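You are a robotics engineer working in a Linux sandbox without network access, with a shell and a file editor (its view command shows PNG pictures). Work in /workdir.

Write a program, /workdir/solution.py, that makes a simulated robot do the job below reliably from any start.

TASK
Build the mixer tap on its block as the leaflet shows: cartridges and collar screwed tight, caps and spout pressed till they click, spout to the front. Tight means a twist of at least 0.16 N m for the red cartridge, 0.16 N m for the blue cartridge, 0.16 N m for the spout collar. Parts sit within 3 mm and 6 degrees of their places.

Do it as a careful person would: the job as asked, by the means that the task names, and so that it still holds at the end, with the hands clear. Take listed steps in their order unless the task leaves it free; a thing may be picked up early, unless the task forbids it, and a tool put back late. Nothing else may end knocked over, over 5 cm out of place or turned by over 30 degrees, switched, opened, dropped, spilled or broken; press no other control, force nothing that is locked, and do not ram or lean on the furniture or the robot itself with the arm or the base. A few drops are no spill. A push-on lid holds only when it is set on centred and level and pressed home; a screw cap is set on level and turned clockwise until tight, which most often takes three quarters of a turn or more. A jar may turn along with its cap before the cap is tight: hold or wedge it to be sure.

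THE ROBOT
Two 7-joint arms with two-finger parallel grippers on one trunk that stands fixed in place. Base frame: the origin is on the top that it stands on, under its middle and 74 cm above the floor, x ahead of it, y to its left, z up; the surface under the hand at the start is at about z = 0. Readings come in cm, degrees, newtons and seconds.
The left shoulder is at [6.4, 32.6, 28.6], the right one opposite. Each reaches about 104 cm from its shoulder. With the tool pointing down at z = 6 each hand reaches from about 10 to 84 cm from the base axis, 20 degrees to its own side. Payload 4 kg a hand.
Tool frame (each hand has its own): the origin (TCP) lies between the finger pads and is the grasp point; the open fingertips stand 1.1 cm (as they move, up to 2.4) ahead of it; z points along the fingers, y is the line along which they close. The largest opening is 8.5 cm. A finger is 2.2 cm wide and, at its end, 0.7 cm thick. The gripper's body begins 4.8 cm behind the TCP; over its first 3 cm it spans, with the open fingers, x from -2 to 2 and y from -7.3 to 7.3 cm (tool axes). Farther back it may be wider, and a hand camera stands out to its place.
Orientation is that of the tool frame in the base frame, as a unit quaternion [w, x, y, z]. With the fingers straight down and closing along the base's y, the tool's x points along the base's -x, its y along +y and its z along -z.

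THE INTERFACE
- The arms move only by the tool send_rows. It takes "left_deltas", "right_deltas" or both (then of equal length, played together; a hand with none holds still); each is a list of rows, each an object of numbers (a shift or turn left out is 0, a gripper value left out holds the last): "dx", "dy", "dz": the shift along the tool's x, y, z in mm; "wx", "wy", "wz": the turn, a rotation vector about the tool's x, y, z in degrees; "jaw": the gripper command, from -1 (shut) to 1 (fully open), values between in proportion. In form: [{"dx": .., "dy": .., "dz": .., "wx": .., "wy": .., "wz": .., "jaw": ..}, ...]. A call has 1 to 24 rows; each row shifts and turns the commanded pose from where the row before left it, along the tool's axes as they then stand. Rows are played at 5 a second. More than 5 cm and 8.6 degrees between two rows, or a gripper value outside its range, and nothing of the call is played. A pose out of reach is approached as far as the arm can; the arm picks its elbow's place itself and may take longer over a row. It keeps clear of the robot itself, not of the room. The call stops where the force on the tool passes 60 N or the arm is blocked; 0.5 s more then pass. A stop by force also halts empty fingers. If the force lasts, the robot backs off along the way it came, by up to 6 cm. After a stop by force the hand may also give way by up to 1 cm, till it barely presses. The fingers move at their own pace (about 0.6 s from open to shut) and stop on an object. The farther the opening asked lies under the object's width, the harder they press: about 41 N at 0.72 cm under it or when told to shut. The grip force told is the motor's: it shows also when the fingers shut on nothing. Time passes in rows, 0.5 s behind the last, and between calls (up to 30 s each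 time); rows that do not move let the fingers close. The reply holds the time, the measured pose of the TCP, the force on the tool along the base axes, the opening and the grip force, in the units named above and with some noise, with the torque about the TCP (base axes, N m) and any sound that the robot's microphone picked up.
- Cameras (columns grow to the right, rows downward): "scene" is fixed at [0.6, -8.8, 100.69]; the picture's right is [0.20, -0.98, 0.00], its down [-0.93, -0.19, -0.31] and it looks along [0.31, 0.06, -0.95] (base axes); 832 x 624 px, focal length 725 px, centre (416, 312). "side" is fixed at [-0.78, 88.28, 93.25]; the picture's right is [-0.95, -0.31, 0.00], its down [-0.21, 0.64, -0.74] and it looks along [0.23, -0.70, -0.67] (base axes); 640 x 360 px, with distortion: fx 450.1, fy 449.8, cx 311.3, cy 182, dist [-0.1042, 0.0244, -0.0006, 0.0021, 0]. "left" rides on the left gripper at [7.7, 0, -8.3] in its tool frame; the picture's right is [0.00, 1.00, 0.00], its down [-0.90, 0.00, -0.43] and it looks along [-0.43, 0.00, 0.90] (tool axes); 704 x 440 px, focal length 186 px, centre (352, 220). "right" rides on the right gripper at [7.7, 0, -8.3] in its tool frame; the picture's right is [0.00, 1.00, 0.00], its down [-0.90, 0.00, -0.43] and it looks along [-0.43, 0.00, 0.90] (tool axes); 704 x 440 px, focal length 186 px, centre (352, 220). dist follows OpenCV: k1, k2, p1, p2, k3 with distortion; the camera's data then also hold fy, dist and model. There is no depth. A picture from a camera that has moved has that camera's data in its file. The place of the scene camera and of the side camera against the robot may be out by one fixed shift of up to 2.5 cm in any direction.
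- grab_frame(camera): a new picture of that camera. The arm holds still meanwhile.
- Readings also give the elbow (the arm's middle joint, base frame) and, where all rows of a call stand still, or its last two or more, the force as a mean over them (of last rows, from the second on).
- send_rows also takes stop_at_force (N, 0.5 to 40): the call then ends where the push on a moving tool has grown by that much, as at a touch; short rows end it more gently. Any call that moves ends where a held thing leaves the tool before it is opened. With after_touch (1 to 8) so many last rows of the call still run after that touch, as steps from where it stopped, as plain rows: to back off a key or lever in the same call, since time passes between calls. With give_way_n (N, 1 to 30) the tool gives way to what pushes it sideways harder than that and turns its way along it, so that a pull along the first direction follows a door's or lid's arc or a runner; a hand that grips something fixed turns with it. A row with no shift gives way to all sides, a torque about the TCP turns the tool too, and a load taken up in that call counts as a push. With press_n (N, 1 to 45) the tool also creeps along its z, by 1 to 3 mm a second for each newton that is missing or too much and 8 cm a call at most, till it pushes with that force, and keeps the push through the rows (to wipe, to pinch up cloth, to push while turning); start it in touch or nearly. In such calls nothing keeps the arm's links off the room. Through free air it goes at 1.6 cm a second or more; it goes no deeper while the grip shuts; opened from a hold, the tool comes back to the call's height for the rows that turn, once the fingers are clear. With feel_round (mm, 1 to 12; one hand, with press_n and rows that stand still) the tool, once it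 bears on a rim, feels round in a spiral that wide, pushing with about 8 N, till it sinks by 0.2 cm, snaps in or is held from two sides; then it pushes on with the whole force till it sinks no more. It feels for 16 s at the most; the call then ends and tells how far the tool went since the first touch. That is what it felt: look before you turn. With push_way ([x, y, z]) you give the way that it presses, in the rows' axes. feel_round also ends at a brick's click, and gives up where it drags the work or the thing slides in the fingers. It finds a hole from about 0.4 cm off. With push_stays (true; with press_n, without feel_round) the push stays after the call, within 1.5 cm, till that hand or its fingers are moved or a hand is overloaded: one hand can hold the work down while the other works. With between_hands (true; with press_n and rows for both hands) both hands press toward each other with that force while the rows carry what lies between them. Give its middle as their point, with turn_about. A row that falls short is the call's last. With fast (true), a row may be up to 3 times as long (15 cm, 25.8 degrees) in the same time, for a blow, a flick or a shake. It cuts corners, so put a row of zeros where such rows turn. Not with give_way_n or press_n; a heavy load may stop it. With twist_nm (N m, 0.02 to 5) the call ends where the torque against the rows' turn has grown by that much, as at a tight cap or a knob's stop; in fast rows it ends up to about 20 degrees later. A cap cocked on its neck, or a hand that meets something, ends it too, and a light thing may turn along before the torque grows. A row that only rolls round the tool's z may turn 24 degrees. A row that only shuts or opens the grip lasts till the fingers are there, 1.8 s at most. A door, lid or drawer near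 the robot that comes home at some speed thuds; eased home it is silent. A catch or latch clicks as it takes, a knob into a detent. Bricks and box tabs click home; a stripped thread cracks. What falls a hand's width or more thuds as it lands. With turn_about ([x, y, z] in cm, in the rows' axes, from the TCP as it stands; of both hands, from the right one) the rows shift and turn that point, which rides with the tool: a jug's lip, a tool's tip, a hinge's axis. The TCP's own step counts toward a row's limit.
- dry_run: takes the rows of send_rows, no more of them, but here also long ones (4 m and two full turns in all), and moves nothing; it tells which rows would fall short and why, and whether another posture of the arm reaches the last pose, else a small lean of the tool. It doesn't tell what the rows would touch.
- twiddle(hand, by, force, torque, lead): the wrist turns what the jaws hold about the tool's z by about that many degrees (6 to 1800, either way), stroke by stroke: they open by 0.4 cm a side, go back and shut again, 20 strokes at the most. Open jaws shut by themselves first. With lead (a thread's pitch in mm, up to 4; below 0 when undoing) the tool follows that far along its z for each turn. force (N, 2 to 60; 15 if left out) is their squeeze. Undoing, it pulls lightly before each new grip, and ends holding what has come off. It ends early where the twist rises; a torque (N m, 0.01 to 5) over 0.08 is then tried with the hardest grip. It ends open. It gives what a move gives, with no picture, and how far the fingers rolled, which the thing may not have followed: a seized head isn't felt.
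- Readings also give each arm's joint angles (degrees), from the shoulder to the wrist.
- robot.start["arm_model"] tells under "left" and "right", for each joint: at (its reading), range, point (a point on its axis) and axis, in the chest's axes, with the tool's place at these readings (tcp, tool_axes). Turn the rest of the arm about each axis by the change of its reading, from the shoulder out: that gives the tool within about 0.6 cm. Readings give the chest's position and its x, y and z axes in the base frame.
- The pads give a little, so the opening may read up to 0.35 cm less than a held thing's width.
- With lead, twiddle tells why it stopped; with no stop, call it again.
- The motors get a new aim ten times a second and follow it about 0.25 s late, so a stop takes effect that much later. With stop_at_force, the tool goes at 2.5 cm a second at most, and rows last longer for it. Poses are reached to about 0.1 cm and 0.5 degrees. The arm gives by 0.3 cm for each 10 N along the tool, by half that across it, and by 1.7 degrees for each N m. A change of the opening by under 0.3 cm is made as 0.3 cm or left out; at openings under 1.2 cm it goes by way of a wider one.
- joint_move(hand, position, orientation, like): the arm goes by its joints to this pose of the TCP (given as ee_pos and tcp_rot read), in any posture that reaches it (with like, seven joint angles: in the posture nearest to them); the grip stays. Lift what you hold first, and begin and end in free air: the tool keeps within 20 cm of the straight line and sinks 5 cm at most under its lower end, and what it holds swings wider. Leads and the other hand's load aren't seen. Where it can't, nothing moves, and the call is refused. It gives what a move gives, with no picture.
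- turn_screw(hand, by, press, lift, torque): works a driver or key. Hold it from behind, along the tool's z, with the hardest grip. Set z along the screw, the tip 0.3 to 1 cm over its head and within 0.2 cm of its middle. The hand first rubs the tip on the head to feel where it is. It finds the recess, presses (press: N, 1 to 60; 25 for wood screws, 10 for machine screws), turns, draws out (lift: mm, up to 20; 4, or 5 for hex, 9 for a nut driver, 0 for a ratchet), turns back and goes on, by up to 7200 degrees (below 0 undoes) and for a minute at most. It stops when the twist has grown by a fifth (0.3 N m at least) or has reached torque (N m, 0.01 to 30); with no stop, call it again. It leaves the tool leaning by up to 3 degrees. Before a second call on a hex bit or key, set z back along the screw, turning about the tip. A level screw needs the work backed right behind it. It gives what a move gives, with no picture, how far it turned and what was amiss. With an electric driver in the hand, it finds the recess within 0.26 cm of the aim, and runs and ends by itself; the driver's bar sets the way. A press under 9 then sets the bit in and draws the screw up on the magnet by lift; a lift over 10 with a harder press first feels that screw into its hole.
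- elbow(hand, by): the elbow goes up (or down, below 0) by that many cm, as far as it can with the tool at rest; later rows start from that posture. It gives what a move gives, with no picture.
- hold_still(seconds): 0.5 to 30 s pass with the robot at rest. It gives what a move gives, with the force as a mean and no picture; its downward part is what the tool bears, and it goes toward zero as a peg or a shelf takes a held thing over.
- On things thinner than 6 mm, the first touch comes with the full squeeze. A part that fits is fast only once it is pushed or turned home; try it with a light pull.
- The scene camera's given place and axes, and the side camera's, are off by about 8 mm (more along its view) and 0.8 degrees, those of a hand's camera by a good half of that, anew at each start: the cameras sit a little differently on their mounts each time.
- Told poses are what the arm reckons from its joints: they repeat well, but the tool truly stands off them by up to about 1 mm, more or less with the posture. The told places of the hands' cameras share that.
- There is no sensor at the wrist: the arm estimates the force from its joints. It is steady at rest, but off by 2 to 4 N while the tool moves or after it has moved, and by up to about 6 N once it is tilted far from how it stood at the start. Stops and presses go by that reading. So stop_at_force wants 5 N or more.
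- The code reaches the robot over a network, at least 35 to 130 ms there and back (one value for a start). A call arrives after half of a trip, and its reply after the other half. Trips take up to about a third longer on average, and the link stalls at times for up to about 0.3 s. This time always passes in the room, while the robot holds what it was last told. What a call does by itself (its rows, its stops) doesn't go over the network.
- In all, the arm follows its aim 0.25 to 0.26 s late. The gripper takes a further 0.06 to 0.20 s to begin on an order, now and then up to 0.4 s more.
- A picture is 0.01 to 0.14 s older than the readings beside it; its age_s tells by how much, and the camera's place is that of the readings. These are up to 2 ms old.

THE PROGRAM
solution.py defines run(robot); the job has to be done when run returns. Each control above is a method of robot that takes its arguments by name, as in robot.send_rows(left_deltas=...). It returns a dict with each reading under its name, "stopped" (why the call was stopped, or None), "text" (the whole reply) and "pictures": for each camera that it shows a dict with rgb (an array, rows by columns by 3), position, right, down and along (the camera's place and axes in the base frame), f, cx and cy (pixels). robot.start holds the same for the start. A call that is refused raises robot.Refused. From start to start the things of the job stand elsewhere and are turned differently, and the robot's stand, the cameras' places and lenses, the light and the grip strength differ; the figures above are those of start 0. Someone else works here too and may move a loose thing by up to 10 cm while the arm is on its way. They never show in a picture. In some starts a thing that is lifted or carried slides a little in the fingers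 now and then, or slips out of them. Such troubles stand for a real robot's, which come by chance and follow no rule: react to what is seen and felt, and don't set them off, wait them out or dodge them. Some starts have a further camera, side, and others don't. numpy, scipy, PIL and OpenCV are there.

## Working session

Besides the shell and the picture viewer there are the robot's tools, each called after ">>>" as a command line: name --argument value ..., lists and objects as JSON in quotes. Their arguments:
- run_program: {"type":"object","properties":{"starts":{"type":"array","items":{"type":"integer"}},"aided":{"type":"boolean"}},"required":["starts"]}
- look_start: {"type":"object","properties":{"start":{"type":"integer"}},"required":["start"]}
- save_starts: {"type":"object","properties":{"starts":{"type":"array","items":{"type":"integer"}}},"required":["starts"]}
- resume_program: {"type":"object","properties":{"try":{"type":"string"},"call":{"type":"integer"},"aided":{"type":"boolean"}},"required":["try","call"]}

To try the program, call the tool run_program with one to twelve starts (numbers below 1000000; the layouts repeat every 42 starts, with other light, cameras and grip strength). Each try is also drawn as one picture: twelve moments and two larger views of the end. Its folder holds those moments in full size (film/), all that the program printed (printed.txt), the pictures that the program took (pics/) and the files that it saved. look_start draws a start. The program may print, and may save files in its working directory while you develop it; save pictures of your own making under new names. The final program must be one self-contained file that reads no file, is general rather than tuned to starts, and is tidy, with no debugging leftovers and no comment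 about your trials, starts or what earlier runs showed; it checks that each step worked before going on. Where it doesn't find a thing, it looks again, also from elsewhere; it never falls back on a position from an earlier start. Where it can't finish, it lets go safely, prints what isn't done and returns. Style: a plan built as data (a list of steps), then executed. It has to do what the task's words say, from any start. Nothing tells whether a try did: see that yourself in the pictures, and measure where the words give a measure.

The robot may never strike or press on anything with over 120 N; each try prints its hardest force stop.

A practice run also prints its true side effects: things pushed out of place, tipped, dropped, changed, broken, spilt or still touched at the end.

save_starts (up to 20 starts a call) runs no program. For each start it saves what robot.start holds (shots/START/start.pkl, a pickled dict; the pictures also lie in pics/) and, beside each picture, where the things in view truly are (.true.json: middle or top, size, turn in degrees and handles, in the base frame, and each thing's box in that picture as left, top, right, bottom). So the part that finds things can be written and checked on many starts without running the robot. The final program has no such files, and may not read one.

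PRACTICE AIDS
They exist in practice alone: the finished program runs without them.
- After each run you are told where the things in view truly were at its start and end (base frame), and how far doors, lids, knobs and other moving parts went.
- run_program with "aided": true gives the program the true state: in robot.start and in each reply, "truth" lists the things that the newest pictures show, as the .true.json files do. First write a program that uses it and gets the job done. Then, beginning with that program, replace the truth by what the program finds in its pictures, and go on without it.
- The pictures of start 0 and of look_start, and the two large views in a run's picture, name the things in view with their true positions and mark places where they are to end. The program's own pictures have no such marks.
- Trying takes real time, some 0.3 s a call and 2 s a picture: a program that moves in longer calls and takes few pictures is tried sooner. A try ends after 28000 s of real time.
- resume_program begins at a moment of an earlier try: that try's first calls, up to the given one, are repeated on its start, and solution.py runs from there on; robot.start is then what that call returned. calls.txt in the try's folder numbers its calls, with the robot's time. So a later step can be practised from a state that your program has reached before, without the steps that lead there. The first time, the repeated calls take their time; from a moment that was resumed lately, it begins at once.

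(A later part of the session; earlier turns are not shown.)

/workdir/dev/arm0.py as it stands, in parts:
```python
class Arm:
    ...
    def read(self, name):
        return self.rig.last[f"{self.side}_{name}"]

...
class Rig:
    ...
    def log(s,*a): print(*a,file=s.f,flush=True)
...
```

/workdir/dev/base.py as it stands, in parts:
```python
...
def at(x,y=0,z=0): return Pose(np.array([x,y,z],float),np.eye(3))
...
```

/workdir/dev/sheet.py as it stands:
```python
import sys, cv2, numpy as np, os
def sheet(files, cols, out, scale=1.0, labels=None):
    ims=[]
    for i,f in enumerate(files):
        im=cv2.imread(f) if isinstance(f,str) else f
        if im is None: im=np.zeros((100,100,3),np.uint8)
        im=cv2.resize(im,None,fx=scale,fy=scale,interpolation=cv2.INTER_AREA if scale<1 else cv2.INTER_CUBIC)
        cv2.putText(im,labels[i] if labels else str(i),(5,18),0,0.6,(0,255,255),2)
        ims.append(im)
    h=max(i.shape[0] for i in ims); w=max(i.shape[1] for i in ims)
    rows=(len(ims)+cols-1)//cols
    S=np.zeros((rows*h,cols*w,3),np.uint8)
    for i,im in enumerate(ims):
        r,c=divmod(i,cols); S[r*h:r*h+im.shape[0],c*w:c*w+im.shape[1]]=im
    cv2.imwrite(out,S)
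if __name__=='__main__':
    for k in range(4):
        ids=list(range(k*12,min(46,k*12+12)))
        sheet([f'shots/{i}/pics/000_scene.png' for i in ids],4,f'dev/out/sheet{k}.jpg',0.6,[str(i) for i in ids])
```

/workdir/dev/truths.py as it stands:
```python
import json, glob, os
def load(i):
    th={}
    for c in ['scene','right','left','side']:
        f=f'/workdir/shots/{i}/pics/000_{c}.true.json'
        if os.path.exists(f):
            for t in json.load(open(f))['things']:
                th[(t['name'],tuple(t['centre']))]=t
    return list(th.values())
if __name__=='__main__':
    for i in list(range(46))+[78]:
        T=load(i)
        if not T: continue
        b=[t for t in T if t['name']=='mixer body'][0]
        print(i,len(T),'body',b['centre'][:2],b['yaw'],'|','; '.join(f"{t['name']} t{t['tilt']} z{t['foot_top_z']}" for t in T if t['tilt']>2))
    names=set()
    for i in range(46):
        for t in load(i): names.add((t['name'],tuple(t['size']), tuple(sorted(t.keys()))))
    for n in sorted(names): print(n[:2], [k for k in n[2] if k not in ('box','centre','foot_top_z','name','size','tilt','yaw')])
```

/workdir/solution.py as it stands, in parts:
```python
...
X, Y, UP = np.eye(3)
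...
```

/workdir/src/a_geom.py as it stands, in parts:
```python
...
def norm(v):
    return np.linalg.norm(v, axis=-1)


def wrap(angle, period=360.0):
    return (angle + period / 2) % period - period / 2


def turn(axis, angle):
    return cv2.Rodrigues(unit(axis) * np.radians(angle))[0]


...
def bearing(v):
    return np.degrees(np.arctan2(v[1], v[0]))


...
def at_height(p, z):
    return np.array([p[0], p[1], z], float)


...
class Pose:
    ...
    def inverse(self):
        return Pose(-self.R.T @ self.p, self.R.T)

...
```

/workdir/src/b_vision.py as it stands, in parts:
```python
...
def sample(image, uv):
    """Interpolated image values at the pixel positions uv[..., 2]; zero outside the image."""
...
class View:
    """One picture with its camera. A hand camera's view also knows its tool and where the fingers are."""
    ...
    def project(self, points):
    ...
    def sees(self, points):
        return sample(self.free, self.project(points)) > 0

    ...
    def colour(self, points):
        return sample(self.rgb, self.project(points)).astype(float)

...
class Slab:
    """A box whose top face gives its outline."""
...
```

View /workdir/dev/out/a.jpg

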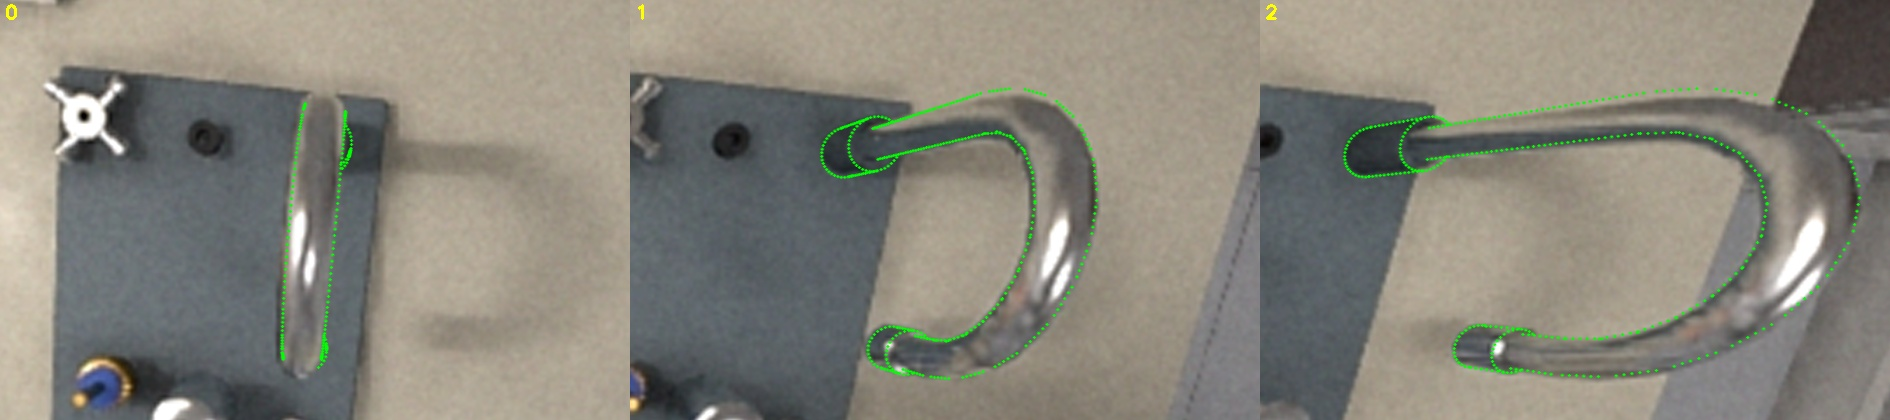

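```bash
cd /workdir && cat > src/c_station.py <<'EOF'


# ----------------------------------------------------------------------------------------------
# The station: mats, block, leaflet and wall
# ----------------------------------------------------------------------------------------------

MAT = Slab((14.45, 9.45), 0.0, 1.0)
PLATE = Slab((16.0, 6.5), 0.0, 1.6)
CELL = 0.5
MAP_X, MAP_Y = np.arange(-15, 100, CELL), np.arange(-95, 95, CELL)
MAP = np.stack(np.broadcast_arrays(MAP_X[:, None], MAP_Y, 0.0), -1)


def level(place, yaw):
    return Pose(at_height(place, 0), turn(UP, yaw))


def from_above(view, z):
    """The picture's log colour laid out on the level plane at height z, and where it is known."""
    uv = view.project(MAP + z * UP)
    return sample(cv2.GaussianBlur(view.tone(), (0, 0), 0.8), uv), sample(view.free, uv) > 0


def brightening(views, z, spread):
    """The direction in which the plane gets brighter, as strong as the views agree on a sharp step."""
    total = np.zeros((*MAP.shape[:2], 2), np.float32)
    for view in views:
        tone, known = from_above(view, z)
        slope = np.dstack(np.gradient(tone.mean(-1))) * cv2.erode(known.astype(np.uint8), np.ones((3, 3)))[..., None]
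        size = norm(slope)[..., None]
        slope = slope * size / (size ** 2 + 0.06 ** 2)
        total += cv2.GaussianBlur(slope, (0, 0), spread * (1 if view.tool else 2) / CELL)
    return total


def rectangle_scores(field, half, yaws):
    """For each yaw and map cell: how well a dark rectangle on a brighter ground fits there."""
    reach = int(norm(half) / CELL) + 2
    scores = []
    for yaw in yaws:
        R = turn(UP, yaw)[:2, :2]
        stencil = np.zeros((2 * reach + 1, 2 * reach + 1, 2), np.float32)
        for k, side in itertools.product((0, 1), (-1, 1)):
            along = np.arange(1 - half[k], half[k] - 1, CELL)
            cells = np.round((np.outer(along, R[:, k]) + side * half[1 - k] * R[:, 1 - k]) / CELL).astype(int) + reach
            np.add.at(stencil, (cells[:, 0], cells[:, 1]), side * R[:, 1 - k] / len(along) / 4)
        scores.append(sum(cv2.filter2D(field[..., k], -1, stencil[..., k], borderType=cv2.BORDER_CONSTANT) for k in (0, 1)))
    return np.array(scores)


def find_mats(views):
    """The two mats lie parallel, to the left and right of the block."""
    yaws = np.arange(-64, 65, 2)
    best = (0, None)
    for yaw, score in zip(yaws, rectangle_scores(brightening(views, MAT.high, 0.7), MAT.half, yaws)):
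        cells = np.argwhere(score == cv2.dilate(score, np.ones((15, 15))))
        cells = cells[np.argsort(-score[tuple(cells.T)])[:8]]
        for a, b in itertools.permutations(map(tuple, cells), 2):
            ahead, aside, _ = (MAP[a] - MAP[b]) @ turn(UP, yaw)
            merit = np.sqrt(max(score[a], 0) * max(score[b], 0))
            if abs(ahead) < 12 and 42 < aside < 80 and merit > best[0]:
                best = merit, [level(MAP[a], yaw), level(MAP[b], yaw)]
    return best


def label_score(block, views):
    """How clearly the red and the blue label show where this pose of the block has them."""
    patch = np.array([[x, y, 0] for x in (-1.2, 0, 1.2) for y in (-0.5, 0.5)])
    total = 0.0
    for view in views:
        for side in (-1, 1):
            points = block(patch + [9 * side, -4.6, PLATE.high])
            r, _, b = np.log(view.colour(points) + 14).T
            total += np.mean(np.clip(side * (b - r), -0.5, 0.5) * view.sees(points))
    return total


def find_block(views, mats):
    yaws = np.arange(0, 180, 3)
    scores = rectangle_scores(brightening(views, PLATE.high, 0.7), PLATE.half, yaws)
    for mat in mats:
        scores[:, (np.abs(mat.inverse()(MAP)[..., :2]) < np.add(MAT.half, 4)).all(-1)] = -1
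    scores[:, norm(MAP - (mats[0].p + mats[1].p) / 2) > 32] = -1
    k, *cell = np.unravel_index(scores.argmax(), scores.shape)
    ways = [level(MAP[tuple(cell)], yaws[k] + half) for half in (0, 180)]
    return scores.max(), max(ways, key=lambda block: label_score(block, views))
EOF
cat > dev/t5.py <<'EOF'
exec(open('/workdir/dev/base.py').read())
from truths import load
def start_views(s):
    V=[]
    for c,p in s['pictures'].items():
        if c in('left','right'):
            w,x,y,z=s[c+'_tcp_rot']; V.append(View(p,Pose(np.array(s[c+'_ee_pos']),Rotation.from_quat([x,y,z,w]).as_matrix()),s[c+'_opening']))
        elif c=='scene': V.append(View(p))
    return V
if __name__=='__main__':
  out={}
  for i in list(range(46))+[78]:
    s=pickle.load(open(f'shots/{i}/start.pkl','rb')); V=start_views(s); t0=time.time()
    m,mats=find_mats(V); sb,B=find_block(V,mats); T={t['name']:t for t in load(i)}
    if not T: continue
    b=T['mixer body']; 
    # wall profile
    R=mats[0].R; mid=(mats[0].p+mats[1].p)/2
    F=brightening([v for v in V if v.tool],0,0.3)
    d=((MAP-mid)@R); step=-(F@R[:2,0]); k=(abs(d[...,1])<90)&(d[...,0]>25)&(d[...,0]<50)
    h=np.bincount(((d[...,0][k]-25)).astype(int),step[k]); 
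    print(i,f'{m:.2f} {sb:.2f} lab {label_score(B,V):.1f}',round(bearing(R[:,0])),mats[0].inverse()(mats[1].p)[:2].round(0),'col',mats[0].inverse()(T['spout collar']['centre'])[:2].round(0),'blk',(B.p-b['centre'])[:2].round(1),round(wrap(bearing(B.R[:,0])-b['yaw'])),'wall',25.5+h.argmax(),round(h.max()),round(np.sort(h)[-4]))
    out[i]=(mats[0].p,mats[1].p,bearing(R[:,0]),25.5+h.argmax())
  print(time.time()-t0); pickle.dump(out,open('dev/mats.pkl','wb'))
EOF
python3 dev/t5.py
```

```text
0 0.83 0.91 lab 1.1 -6 [  0. -59.] col [10.  5.] blk [0.7 2. ] -1 wall 29.5 160 121
1 0.85 1.02 lab 1.3 0 [  4. -60.] col [11.  5.] blk [-0.3  2.3] -1 wall 26.5 153 92
2 0.76 0.95 lab 1.2 -4 [  0. -56.] col [11.  5.] blk [-0.2  1.1] 0 wall 26.5 139 89
3 0.77 1.02 lab 1.6 36 [  0. -58.] col [11.  6.] blk [-0.5  0. ] 1 wall 28.5 78 35
4 1.07 1.30 lab 2.4 0 [  0. -58.] col [10.  5.] blk [ 0.6 -0.1] 1 wall 25.5 107 85
5 0.83 0.74 lab 1.0 -4 [ -0. -58.] col [11.  6.] blk [0.9 1. ] 2 wall 27.5 103 87
6 0.71 0.88 lab 1.1 -4 [ -3. -58.] col [12.  3.] blk [0.  1.3] 2 wall 30.5 102 72
7 0.71 0.93 lab 1.1 -4 [  0. -58.] col [11.  5.] blk [0.1 1. ] -1 wall 37.5 152 113
8 0.65 0.92 lab 0.2 -8 [  1. -56.] col [11.  6.] blk [-0.3 -0.5] 178 wall 26.5 144 97
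9 1.01 0.99 lab 2.6 -2 [ -1. -55.] col [12.  5.] blk [-0.3  0.2] -1 wall 29.5 118 95
10 0.79 0.82 lab 1.5 -4 [ -1. -58.] col [11.  3.] blk [0.1 1.4] -2 wall 26.5 94 81
11 0.67 0.75 lab 1.0 -4 [  2. -58.] col [11.  4.] blk [0.8 0.9] -3 wall 28.5 143 109
12 0.92 0.92 lab 0.2 -4 [  0. -58.] col [13.  4.] blk [1.1 1. ] -1 wall 28.5 80 67
13 0.75 0.76 lab 0.4 0 [  4. -61.] col [10.  5.] blk [1.5 1.9] -2 wall 27.5 128 80
14 0.74 0.77 lab 1.4 -4 [  0. -60.] col [13.  5.] blk [0.9 0.1] 1 wall 25.5 101 33
15 0.96 0.91 lab 1.8 -2 [ -1. -58.] col [11.  5.] blk [0.7 0.6] -1 wall 30.5 137 71
16 0.76 0.86 lab 1.5 -2 [ -2. -58.] col [12.  5.] blk [0.8 0.2] 1 wall 26.5 122 78
17 0.59 0.68 lab 0.9 -6 [ -1. -60.] col [12.  4.] blk [ 0.5 -0.8] 1 wall 28.5 128 94
18 0.97 1.04 lab 0.9 -2 [ -0. -59.] col [11.  4.] blk [0.6 1.4] 1 wall 31.5 99 71
19 0.75 0.92 lab 0.3 0 [  0. -57.] col [10.  6.] blk [ 0.5 -0.4] 6 wall 26.5 195 113
20 0.79 0.97 lab 1.9 -2 [ -0. -57.] col [10.  6.] blk [ 0.7 -0.6] 1 wall 36.5 126 67
21 0.76 1.02 lab 1.9 2 [  3. -58.] col [12.  5.] blk [-0.2 -1.2] 1 wall 31.5 94 61
22 0.78 0.89 lab 1.3 6 [ -1. -58.] col [11.  4.] blk [0.3 1.5] -1 wall 26.5 168 122
23 0.81 1.12 lab 1.3 0 [ -3. -58.] col [10.  4.] blk [ 0.3 -0.3] -1 wall 38.5 156 106
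24 1.09 1.36 lab 1.9 8 [ -3. -60.] col [13.  7.] blk [-0.2 -0.4] 0 wall 31.5 111 100
25 0.71 0.76 lab 1.7 2 [  2. -61.] col [12.  4.] blk [0.5 0.4] 0 wall 26.5 123 77
26 0.92 1.14 lab 1.6 -6 [ -1. -56.] col [11.  4.] blk [ 0.1 -0.6] 0 wall 30.5 105 65
27 0.63 0.87 lab 1.7 0 [ -0. -60.] col [12.  4.] blk [-0.4 -1.2] 1 wall 37.5 201 109
28 0.66 0.75 lab 1.4 -6 [ -0. -59.] col [11.  5.] blk [-0.4 -0.6] 1 wall 37.5 111 85
29 0.96 1.09 lab 2.3 0 [  3. -58.] col [12.  2.] blk [-0.1  0.6] -2 wall 29.5 124 79
30 0.61 0.76 lab 1.7 4 [ -1. -60.] col [11.  4.] blk [ 0.7 -0.4] 0 wall 27.5 184 84
31 1.02 0.98 lab 2.2 4 [  1. -57.] col [10.  6.] blk [ 0.4 -0.5] 2 wall 36.5 142 92
32 0.66 0.76 lab 0.9 0 [ -3. -58.] col [10.  5.] blk [ 1.2 -0.1] 3 wall 38.5 179 138
33 0.80 0.75 lab 0.9 2 [  2. -56.] col [10.  5.] blk [1.4 0.4] 0 wall 28.5 159 103
34 0.75 0.99 lab 1.4 -4 [  3. -59.] col [10.  7.] blk [-0.1 -0.7] -2 wall 25.5 145 100
35 0.64 1.00 lab 1.4 48 [ -2. -58.] col [11.  5.] blk [-0.2  0.3] 2 wall 38.5 94 41
37 0.85 0.92 lab 1.5 -4 [  3. -58.] col [11.  5.] blk [0.  0.3] 0 wall 25.5 138 88
38 0.81 1.02 lab 1.6 -6 [  1. -58.] col [12.  5.] blk [-0.5  0. ] 0 wall 26.5 131 127
39 0.89 0.99 lab 1.9 -6 [ -1. -57.] col [9. 4.] blk [-0.2  0.1] -3 wall 27.5 115 77
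40 0.90 1.03 lab 2.3 6 [  1. -57.] col [11.  5.] blk [-0.4  0.4] 0 wall 29.5 162 103
41 0.65 0.85 lab 0.8 2 [ -1. -54.] col [11.  6.] blk [ 0.3 -0.2] 4 wall 26.5 165 104
42 1.09 1.15 lab 2.5 -6 [  1. -58.] col [11.  5.] blk [0.2 0.5] -1 wall 25.5 106 73
43 0.68 0.93 lab 1.5 2 [  1. -60.] col [11.  5.] blk [ 0.2 -0.7] -1 wall 26.5 127 71
44 0.76 0.88 lab 1.2 -6 [  2. -56.] col [11.  6.] blk [ 0.3 -0.4] 0 wall 26.5 148 54
45 0.69 0.68 lab 1.1 36 [  0. -58.] col [11.  6.] blk [-1.  -0.5] 1 wall 32.5 56 51
78 0.95 1.02 lab 2.6 4 [ -0. -57.] col [11.  6.] blk [-0.1 -0.8] 1 wall 38.5 174 128
1.6981031894683838
```

```bash
cd /workdir; ls; ls src dev runs; wc -l src/*.py dev/*.py; cat src/a_geom.py
```

```text
dev
pics
runs
shots
solution.py
src
start0
dev:
arm0.py
base.py
exp.py
geo.py
k0.py
lib0.py
mats.pkl
mounts.pkl
mounts2.pkl
ortho.py
out
sheet.py
t1.py
t2.py
t3.py
t4.py
t5.py
truths.py
wall0.py
walls.pkl

runs:
004_start0
005_start0
005_start1
005_start11
005_start5
006_start0
006_start3
006_start35
006_start9

src:
a_geom.py
b_vision.py
c_station.py
   93 src/a_geom.py
  284 src/b_vision.py
   86 src/c_station.py
   99 dev/arm0.py
   56 dev/base.py
   21 dev/exp.py
    9 dev/geo.py
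   30 dev/k0.py
   44 dev/lib0.py
   26 dev/ortho.py
   19 dev/sheet.py
   26 dev/t1.py
   19 dev/t2.py
    8 dev/t3.py
   17 dev/t4.py
   24 dev/t5.py
   19 dev/truths.py
   41 dev/wall0.py
  921 total
"""Builds the mixer tap on its block, step by step as the leaflet shows.

Lengths are in cm and angles in degrees, in the robot's base frame unless a name says otherwise.
"""
import itertools
from dataclasses import dataclass, field, replace

import cv2
import numpy as np
from scipy import ndimage
from scipy.optimize import least_squares
from scipy.spatial.transform import Rotation

cv2.setNumThreads(1)

# ----------------------------------------------------------------------------------------------
# Geometry
# ----------------------------------------------------------------------------------------------

X, Y, UP = np.eye(3)
DOWN = np.diag([-1.0, 1.0, -1.0])


def unit(v):
    v = np.asarray(v, float)
    return v / np.maximum(np.linalg.norm(v, axis=-1, keepdims=True), 1e-9)


def norm(v):
    return np.linalg.norm(v, axis=-1)


def wrap(angle, period=360.0):
    return (angle + period / 2) % period - period / 2


def turn(axis, angle):
    return cv2.Rodrigues(unit(axis) * np.radians(angle))[0]


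def heading(angle):
    return np.array([np.cos(np.radians(angle)), np.sin(np.radians(angle)), 0.0])


def bearing(v):
    return np.degrees(np.arctan2(v[1], v[0]))


def angle_between(a, b):
    return np.degrees(np.arccos(np.clip(unit(a) @ unit(b), -1, 1)))


def swing(a, b):
    """The shortest rotation that takes direction a to direction b."""
    axis = np.cross(unit(a), unit(b))
    if norm(axis) < 1e-9:
        return np.eye(3) if np.dot(a, b) > 0 else turn(np.cross(a, [0.6, 0.48, 0.64]), 180)
    return turn(axis, angle_between(a, b))


def tool_axes(yaw, pitch=0.0):
    """A tool that points down with level jaws; a positive pitch raises the side with the camera."""
    return turn(UP, yaw) @ DOWN @ turn(Y, pitch)


def at_height(p, z):
    return np.array([p[0], p[1], z], float)


@dataclass
class Pose:
    p: np.ndarray
    R: np.ndarray

    def __call__(self, points):
        return np.asarray(points, float) @ self.R.T + self.p

    def __matmul__(self, other):
        return Pose(self(other.p), self.R @ other.R)

    def inverse(self):
        return Pose(-self.R.T @ self.p, self.R.T)

    def shifted(self, by):
        return Pose(self.p + by, self.R)

    @property
    def axis(self):
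        return self.R[:, 2]


class Trouble(Exception):
    """A move or a step did not go as it should."""
```

```bash
cd /workdir; cat src/b_vision.py; cat src/c_station.py
```

```text
# ----------------------------------------------------------------------------------------------
# Pictures, and the outlines that shapes make in them
# ----------------------------------------------------------------------------------------------

def sample(image, uv):
    """Interpolated image values at the pixel positions uv[..., 2]; zero outside the image."""
    flat = np.asarray(uv, np.float32).reshape(-1, 2)
    count = len(flat)
    flat = np.pad(flat, ((0, -count % 512 or 512 * (count == 0)), (0, 0))).reshape(-1, 512, 2)
    values = cv2.remap(image, flat, None, cv2.INTER_LINEAR, borderMode=cv2.BORDER_CONSTANT, borderValue=0)
    return values.reshape(-1, *image.shape[2:])[:count].reshape(*np.shape(uv)[:-1], *image.shape[2:])


class View:
    """One picture with its camera. A hand camera's view also knows its tool and where the fingers are."""

    def __init__(self, picture, tool=None, opening=None, mount=None):
        self.rgb = np.asarray(picture["rgb"], np.uint8)[..., :3]
        axes = np.column_stack([picture[k] for k in ("right", "down", "along")]).astype(float)
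        self.told = Pose(np.array(picture["position"], float), Rotation.from_matrix(axes).as_matrix())
        self.focal = np.array([picture["f"], picture.get("fy", picture["f"])], float)
        self.centre = np.array([picture["cx"], picture["cy"]], float) - 0.5
        self.dist = picture.get("dist")
        self.tool, self.opening = tool, opening
        self.remount(mount)
        self.free = np.ones(self.rgb.shape[:2], np.uint8)
        self.free[:2] = self.free[-2:] = self.free[:, :2] = self.free[:, -2:] = 0
        if tool is not None:
            for corners in hand_boxes(opening):
                self.hide(tool(corners), 3)
        self._edges = None

    def remount(self, mount):
        self.pose = self.told @ mount if mount else self.told
        self.eye = self.pose.p

    def hide(self, points, margin=1):
        """Marks the convex hull of the points as covering whatever lies behind it."""
        hull = cv2.convexHull(np.clip(self.project(points), -2000, 3000).round().astype(np.int32))
        cv2.fillConvexPoly(self.free, hull, 0)
        cv2.polylines(self.free, [hull], True, 0, 2 * margin - 1)

    def project(self, points):
        local = (np.asarray(points, float) - self.eye) @ self.pose.R
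        ab = local[..., :2] / np.maximum(local[..., 2:], 1e-2)
        if self.dist is not None:
            k1, k2, p1, p2, k3 = self.dist
            a, b = np.clip(ab[..., 0], -1.3, 1.3), np.clip(ab[..., 1], -1.3, 1.3)
            r = a * a + b * b
            s = 1 + r * (k1 + r * (k2 + r * k3))
            ab = np.stack([a * s + 2 * p1 * a * b + p2 * (r + 2 * a * a), b * s + 2 * p2 * a * b + p1 * (r + 2 * b * b)], -1)
        return ab * self.focal + self.centre

    def sees(self, points):
        return sample(self.free, self.project(points)) > 0

    def tone(self):
        """Log colour, so that contrast does not depend on the brightness."""
        return np.log(self.rgb.astype(np.float32) + 14)

    def colour(self, points):
        return sample(self.rgb, self.project(points)).astype(float)

    @property
    def edges(self):
        """Per pixel: the edge's doubled direction as cosine and sine, near 1 on the crest of any clear edge,
        and the same scaled by the contrast."""
        if self._edges is None:
            tone = cv2.GaussianBlur(self.tone(), (0, 0), 0.7)
            gx, gy = (cv2.Scharr(tone, cv2.CV_32F, *order, scale=1 / 32) for order in ((1, 0), (0, 1)))
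            xx, yy, xy = (cv2.transform(a * b, np.ones((1, 3)) / 3) for a, b in ((gx, gx), (gy, gy), (gx, gy)))
            power = xx + yy
            floor = 5 * np.median(power[::4, ::4]) + 0.012 ** 2
            crest = cv2.dilate(power, np.ones((3, 3), np.uint8)) + floor
            self._edges = np.dstack([(xx - yy) / crest, 2 * xy / crest, xx - yy, 2 * xy])
        return self._edges


@dataclass
class Tube:
    """A round piece of a shape, along the z axis of its frame. Its rims name the ends that show as edges."""
    radius: float
    low: float
    high: float
    bore: float = 0.0
    rims: str = "low high"
    frame: Pose = field(default_factory=lambda: Pose(np.zeros(3), np.eye(3)))

    def outline(self, eyes, spacing):
        """Points and tangents of the rims and of the two side lines, for each eye."""
        points, tangents = [], []
        for end in self.rims.split():
            for r in filter(None, (self.radius, self.bore)):
                a = np.linspace(0, 2 * np.pi, max(8, int(2 * np.pi * r / spacing)), endpoint=False)
                ring = np.stack([r * np.cos(a), r * np.sin(a), np.full_like(a, getattr(self, end))], -1)
                points.append(np.broadcast_to(ring, (len(eyes), *ring.shape)))
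                tangents.append(np.broadcast_to(np.stack([-np.sin(a), np.cos(a), 0 * a], -1), points[-1].shape))
        local = self.frame.inverse()(eyes)
        spread = np.arccos(np.clip(self.radius / np.maximum(norm(local[:, :2]), 1e-6), 0, 1))
        count = max(1, int((self.high - self.low) / spacing))
        z = self.low + (np.arange(count) + 0.5) / count * (self.high - self.low)
        for side in (-1, 1):
            a = (np.arctan2(local[:, 1], local[:, 0]) + side * spread)[:, None]
            points.append(np.stack(np.broadcast_arrays(self.radius * np.cos(a), self.radius * np.sin(a), z), -1))
            tangents.append(np.broadcast_to(UP, points[-1].shape))
        return self.frame(np.concatenate(points, 1)), np.concatenate(tangents, 1) @ self.frame.R.T

    def blocks(self, points, eyes, skin=0.02):
        """Whether the sight lines from the points to the eyes pass through the tube."""
        back = self.frame.inverse()
        p = back(points)
        d = back(eyes) - p
        dz = np.where(np.abs(d[..., 2]) < 1e-6, 1e-6, d[..., 2])
        ta, tb = (self.low + skin - p[..., 2]) / dz, (self.high - skin - p[..., 2]) / dz
        t0, t1 = np.maximum(np.minimum(ta, tb), 0), np.minimum(np.maximum(ta, tb), 1)
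        a = d[..., 0] ** 2 + d[..., 1] ** 2 + 1e-9
        b = p[..., 0] * d[..., 0] + p[..., 1] * d[..., 1]
        c = p[..., 0] ** 2 + p[..., 1] ** 2
        nearest, first, last = (c + t * (2 * b + a * t) for t in (np.minimum(np.maximum(-b / a, t0), t1), t0, t1))
        hit = (t1 > t0) & (nearest < (self.radius - skin) ** 2)
        return hit & (np.maximum(first, last) > (self.bore + skin) ** 2) if self.bore else hit


@dataclass
class Slab:
    """A box whose top face gives its outline."""
    half: tuple
    low: float
    high: float
    frame: Pose = field(default_factory=lambda: Pose(np.zeros(3), np.eye(3)))

    def outline(self, eyes, spacing):
        points, tangents = [], []
        for k, side in itertools.product((0, 1), (-1, 1)):
            along = np.arange(0.3 - self.half[k], self.half[k] - 0.29, 3 * spacing)
            line = np.outer(along, np.eye(3)[k]) + side * self.half[1 - k] * np.eye(3)[1 - k]
            facing = side * self.frame.inverse()(eyes)[:, 1 - k] > self.half[1 - k]
            points.append(line + np.where(facing, self.low, self.high)[:, None, None] * UP)
            tangents.append(np.broadcast_to(np.eye(3)[k], points[-1].shape))
        return self.frame(np.concatenate(points, 1)), np.concatenate(tangents, 1) @ self.frame.R.T

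    def blocks(self, points, eyes, skin=0.03):
        back = self.frame.inverse()
        p = back(points)
        d = back(eyes) - p
        d = np.where(np.abs(d) < 1e-6, 1e-6, d)
        ta = (np.array([-self.half[0], -self.half[1], self.low]) + skin - p) / d
        tb = (np.array([self.half[0], self.half[1], self.high]) - skin - p) / d
        return (np.minimum(np.maximum(ta, tb).min(-1), 1) > np.maximum(np.minimum(ta, tb).max(-1), 0)) & (self.high > self.low)


def placed(pieces, pose):
    return [replace(piece, frame=pose @ piece.frame) for piece in pieces]


def outlines(pieces, view, places, turns, spacing=0.2, screens=()):
    """The outline of a shape for many poses at once: its points in space, the image normals, and which are seen."""
    eyes = np.einsum("hi,hij->hj", view.eye - places, turns)
    points, tangents = (np.concatenate(x, 1) for x in zip(*(piece.outline(eyes, spacing) for piece in pieces)))
    seen = np.ones(points.shape[:2], bool)
    for piece in pieces:
        seen &= ~piece.blocks(points, eyes[:, None])
    points, tangents = points @ turns.transpose(0, 2, 1) + places[:, None], tangents @ turns.transpose(0, 2, 1)
    for piece in screens:
        seen &= ~piece.blocks(points, view.eye)
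    uv = view.project(points)
    step = (view.project(points + 0.01 * tangents) - uv) * 100
    weight = seen * norm(step) * norm(points - view.eye) / view.focal[0]
    return points, uv, unit(step[..., ::-1] * [1, -1]), np.minimum(weight, 1.0)


def doubled(normals):
    return np.stack([normals[..., 0] ** 2 - normals[..., 1] ** 2, 2 * normals[..., 0] * normals[..., 1]], -1)


def outline(pieces, pose, view, spacing=0.15, screens=()):
    """The seen outline of a shape in one pose."""
    points, uv, normals, weight = (a[0] for a in outlines(pieces, view, pose.p[None], pose.R[None], spacing, screens))
    keep = (weight > 0.05) & (sample(view.free, uv) > 0)
    return points[keep], uv[keep], normals[keep], weight[keep]


def agreement(pieces, pose, views, screens=(), spacing=0.15):
    """How well the outline lies on edges of the pictures, from about 0 to 1."""
    total = count = 0.0
    for view in views:
        _, uv, normals, weight = outline(pieces, pose, view, spacing, screens)
        total += weight @ (sample(view.edges, uv)[:, :2] * doubled(normals)).sum(-1)
        count += weight.sum()
    return total / (count + 3.0)


def edge_offsets(view, uv, normals, reach):
    """For each outline point: how far along its normal the best edge lies, in pixels, and how clear that is."""
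    steps = np.arange(-reach - 0.5, reach + 0.6, 0.5)
    found = sample(view.edges, uv[:, None] + steps[:, None] * normals[:, None])
    clear, power = ((found[..., k:k + 2] * doubled(normals)[:, None]).sum(-1) for k in (0, 2))
    power = np.sqrt(np.maximum(power, 0))
    crest = (power[:, 1:-1] >= power[:, :-2]) & (power[:, 1:-1] > power[:, 2:])
    merit = crest * np.maximum(clear[:, 1:-1], 0) * np.sqrt(power[:, 1:-1]) * np.exp(-(steps[1:-1] / reach) ** 2)
    i, k = np.arange(len(uv)), merit.argmax(1) + 1
    before, at, after = power[i, k - 1], power[i, k], power[i, k + 1]
    shift = 0.25 * (after - before) / np.maximum(2 * at - before - after, 1e-6)
    return steps[k] + np.clip(shift, -0.25, 0.25), np.where(merit[i, k - 1] > 0, np.clip(clear[i, k], 0, 1), 0)


def motion_rows(view, points, uv, normals, pivot):
    """Pixels moved along the normals for each cm of shift and each radian of turn about the pivot."""
    slope = np.stack([((view.project(points + 0.01 * e) - uv) * normals).sum(-1) * 100 for e in np.eye(3)], -1)
    return np.hstack([slope, np.cross(points - pivot, slope)])


def refine(pieces, pose, views, freedom, screens=(), reaches=(2.5, 2, 1.5, 1.5, 1, 1), spacing=0.15):
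    """Moves a shape onto the nearest edges. The freedom tells how far it may plausibly shift (cm) and turn (degrees)
    along the base's axes, or lists such ways as rows."""
    ways = np.array(freedom, float)
    ways = (np.diag(ways) if ways.ndim == 1 else ways) * [1, 1, 1, *[np.pi / 180] * 3]
    gone = np.zeros(len(ways))
    for reach in reaches:
        rows, offsets, weights = [], [], []
        for view in views:
            points, uv, normals, weight = outline(pieces, pose, view, spacing, screens)
            offset, clear = edge_offsets(view, uv, normals, reach)
            rows.append(motion_rows(view, points, uv, normals, pose.p) @ ways.T)
            offsets.append(offset)
            weights.append(weight * clear)
        A, b, weight = np.vstack(rows), np.concatenate(offsets), np.concatenate(weights)
        step = np.zeros(len(ways))
        for softness in (reach, 0.5 * reach, 0.4 * reach):
            w = weight / (1 + ((b - A @ step) / softness) ** 2)
            step = np.linalg.solve((A.T * w) @ A + np.eye(len(ways)), (A.T * w) @ b - gone)
        gone += step
        move = step @ ways
        pose = Pose(pose.p + move[:3], cv2.Rodrigues(move[3:])[0] @ pose.R)
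    return pose


def scan(pieces, views, places, turns, shifts, screens=(), spacing=0.2):
    """The agreement for every pose (place and turn) moved by every shift."""
    total, count = np.zeros((len(turns), len(shifts))), np.full((len(turns), 1), 3.0)
    for view in views:
        _, uv, normals, weight = outlines(pieces, view, places, turns, spacing, screens)
        weight = weight * (sample(view.free, uv) > 0)
        if not weight.any():
            continue
        middle = places.mean(0)
        moves = view.project(middle + shifts) - view.project(middle)
        pad = np.minimum(np.ceil(np.abs(moves).max(0)), 200).astype(int) + 1
        low = np.floor(uv[weight > 0].min(0)).astype(int)
        size = np.ceil(uv[weight > 0].max(0)).astype(int) - low + 2
        shift = np.float32([[1, 0, pad[0] - low[0]], [0, 1, pad[1] - low[1]]])
        patch = cv2.warpAffine(view.edges[..., :2] * view.free[..., None], shift, tuple(size + 2 * pad), flags=cv2.INTER_NEAREST)
        for h in np.flatnonzero(weight.any(1)):
            keep = weight[h] > 0
            cells = np.round(uv[h, keep] - low).astype(int)
            stencil = np.zeros((size[1], size[0], 2), np.float32)
            np.add.at(stencil, (cells[:, 1], cells[:, 0]), doubled(normals[h, keep]) * weight[h, keep, None])
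            total[h] += sample(cv2.matchTemplate(patch, stencil, cv2.TM_CCORR), moves + pad)
        count += weight.sum(1, keepdims=True)
    return total / count


def grid(reach, step):
    a = np.arange(-reach, reach + step / 2, step)
    points = np.stack(np.broadcast_arrays(a[:, None], a, 0.0), -1).reshape(-1, 3)
    return points[norm(points) <= reach + 1e-6]


def tip_reach(opening):
    """How far the fingertips stand ahead of the TCP; the fingers swing on links."""
    return np.sqrt(5.7 ** 2 - (opening / 2 - 0.5) ** 2) - 3.25


def hand_boxes(opening):
    """Corners of convex pieces that cover the fingers and the palm, in the tool's frame."""
    half, tip = opening / 2, tip_reach(opening)
    pieces = [list(itertools.product((-2.0, 2.0), (-3.8, 3.8), (-4.8, -8.0))), list(itertools.product((-3.6, 3.6), (-2.0, 2.0), (-6.0, -8.0)))]
    for side in (-1, 1):
        pieces.append(list(itertools.product((-1.1, 1.1), (side * half, side * (half + 0.8)), (tip, tip - 3.8))))
        pieces.append(list(itertools.product((-1.95, 1.95), (side * (half + 0.1), side * (half + 3.2)), (tip - 3.8, tip - 5.5)))
                      + list(itertools.product((-1.95, 1.95), (side * 0.6, side * (half / 2 + 5.2)), (-7.5,))))
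    return [np.array(piece) for piece in pieces]


# ----------------------------------------------------------------------------------------------
# The station: mats, block, leaflet and wall
# ----------------------------------------------------------------------------------------------

MAT = Slab((14.45, 9.45), 0.0, 1.0)
PLATE = Slab((16.0, 6.5), 0.0, 1.6)
CELL = 0.5
MAP_X, MAP_Y = np.arange(-15, 100, CELL), np.arange(-95, 95, CELL)
MAP = np.stack(np.broadcast_arrays(MAP_X[:, None], MAP_Y, 0.0), -1)


def level(place, yaw):
    return Pose(at_height(place, 0), turn(UP, yaw))


def from_above(view, z):
    """The picture's log colour laid out on the level plane at height z, and where it is known."""
    uv = view.project(MAP + z * UP)
    return sample(cv2.GaussianBlur(view.tone(), (0, 0), 0.8), uv), sample(view.free, uv) > 0


def brightening(views, z, spread):
    """The direction in which the plane gets brighter, as strong as the views agree on a sharp step."""
    total = np.zeros((*MAP.shape[:2], 2), np.float32)
    for view in views:
        tone, known = from_above(view, z)
        slope = np.dstack(np.gradient(tone.mean(-1))) * cv2.erode(known.astype(np.uint8), np.ones((3, 3)))[..., None]
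        size = norm(slope)[..., None]
        slope = slope * size / (size ** 2 + 0.06 ** 2)
        total += cv2.GaussianBlur(slope, (0, 0), spread * (1 if view.tool else 2) / CELL)
    return total


def rectangle_scores(field, half, yaws):
    """For each yaw and map cell: how well a dark rectangle on a brighter ground fits there."""
    reach = int(norm(half) / CELL) + 2
    scores = []
    for yaw in yaws:
        R = turn(UP, yaw)[:2, :2]
        stencil = np.zeros((2 * reach + 1, 2 * reach + 1, 2), np.float32)
        for k, side in itertools.product((0, 1), (-1, 1)):
            along = np.arange(1 - half[k], half[k] - 1, CELL)
            cells = np.round((np.outer(along, R[:, k]) + side * half[1 - k] * R[:, 1 - k]) / CELL).astype(int) + reach
            np.add.at(stencil, (cells[:, 0], cells[:, 1]), side * R[:, 1 - k] / len(along) / 4)
        scores.append(sum(cv2.filter2D(field[..., k], -1, stencil[..., k], borderType=cv2.BORDER_CONSTANT) for k in (0, 1)))
    return np.array(scores)


def find_mats(views):
    """The two mats lie parallel, to the left and right of the block."""
    yaws = np.arange(-64, 65, 2)
    best = (0, None)
    for yaw, score in zip(yaws, rectangle_scores(brightening(views, MAT.high, 0.7), MAT.half, yaws)):
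        cells = np.argwhere(score == cv2.dilate(score, np.ones((15, 15))))
        cells = cells[np.argsort(-score[tuple(cells.T)])[:8]]
        for a, b in itertools.permutations(map(tuple, cells), 2):
            ahead, aside, _ = (MAP[a] - MAP[b]) @ turn(UP, yaw)
            merit = np.sqrt(max(score[a], 0) * max(score[b], 0))
            if abs(ahead) < 12 and 42 < aside < 80 and merit > best[0]:
                best = merit, [level(MAP[a], yaw), level(MAP[b], yaw)]
    return best


def label_score(block, views):
    """How clearly the red and the blue label show where this pose of the block has them."""
    patch = np.array([[x, y, 0] for x in (-1.2, 0, 1.2) for y in (-0.5, 0.5)])
    total = 0.0
    for view in views:
        for side in (-1, 1):
            points = block(patch + [9 * side, -4.6, PLATE.high])
            r, _, b = np.log(view.colour(points) + 14).T
            total += np.mean(np.clip(side * (b - r), -0.5, 0.5) * view.sees(points))
    return total


def find_block(views, mats):
    yaws = np.arange(0, 180, 3)
    scores = rectangle_scores(brightening(views, PLATE.high, 0.7), PLATE.half, yaws)
    for mat in mats:
        scores[:, (np.abs(mat.inverse()(MAP)[..., :2]) < np.add(MAT.half, 4)).all(-1)] = -1
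    scores[:, norm(MAP - (mats[0].p + mats[1].p) / 2) > 32] = -1
    k, *cell = np.unravel_index(scores.argmax(), scores.shape)
    ways = [level(MAP[tuple(cell)], yaws[k] + half) for half in (0, 180)]
    return scores.max(), max(ways, key=lambda block: label_score(block, views))
```

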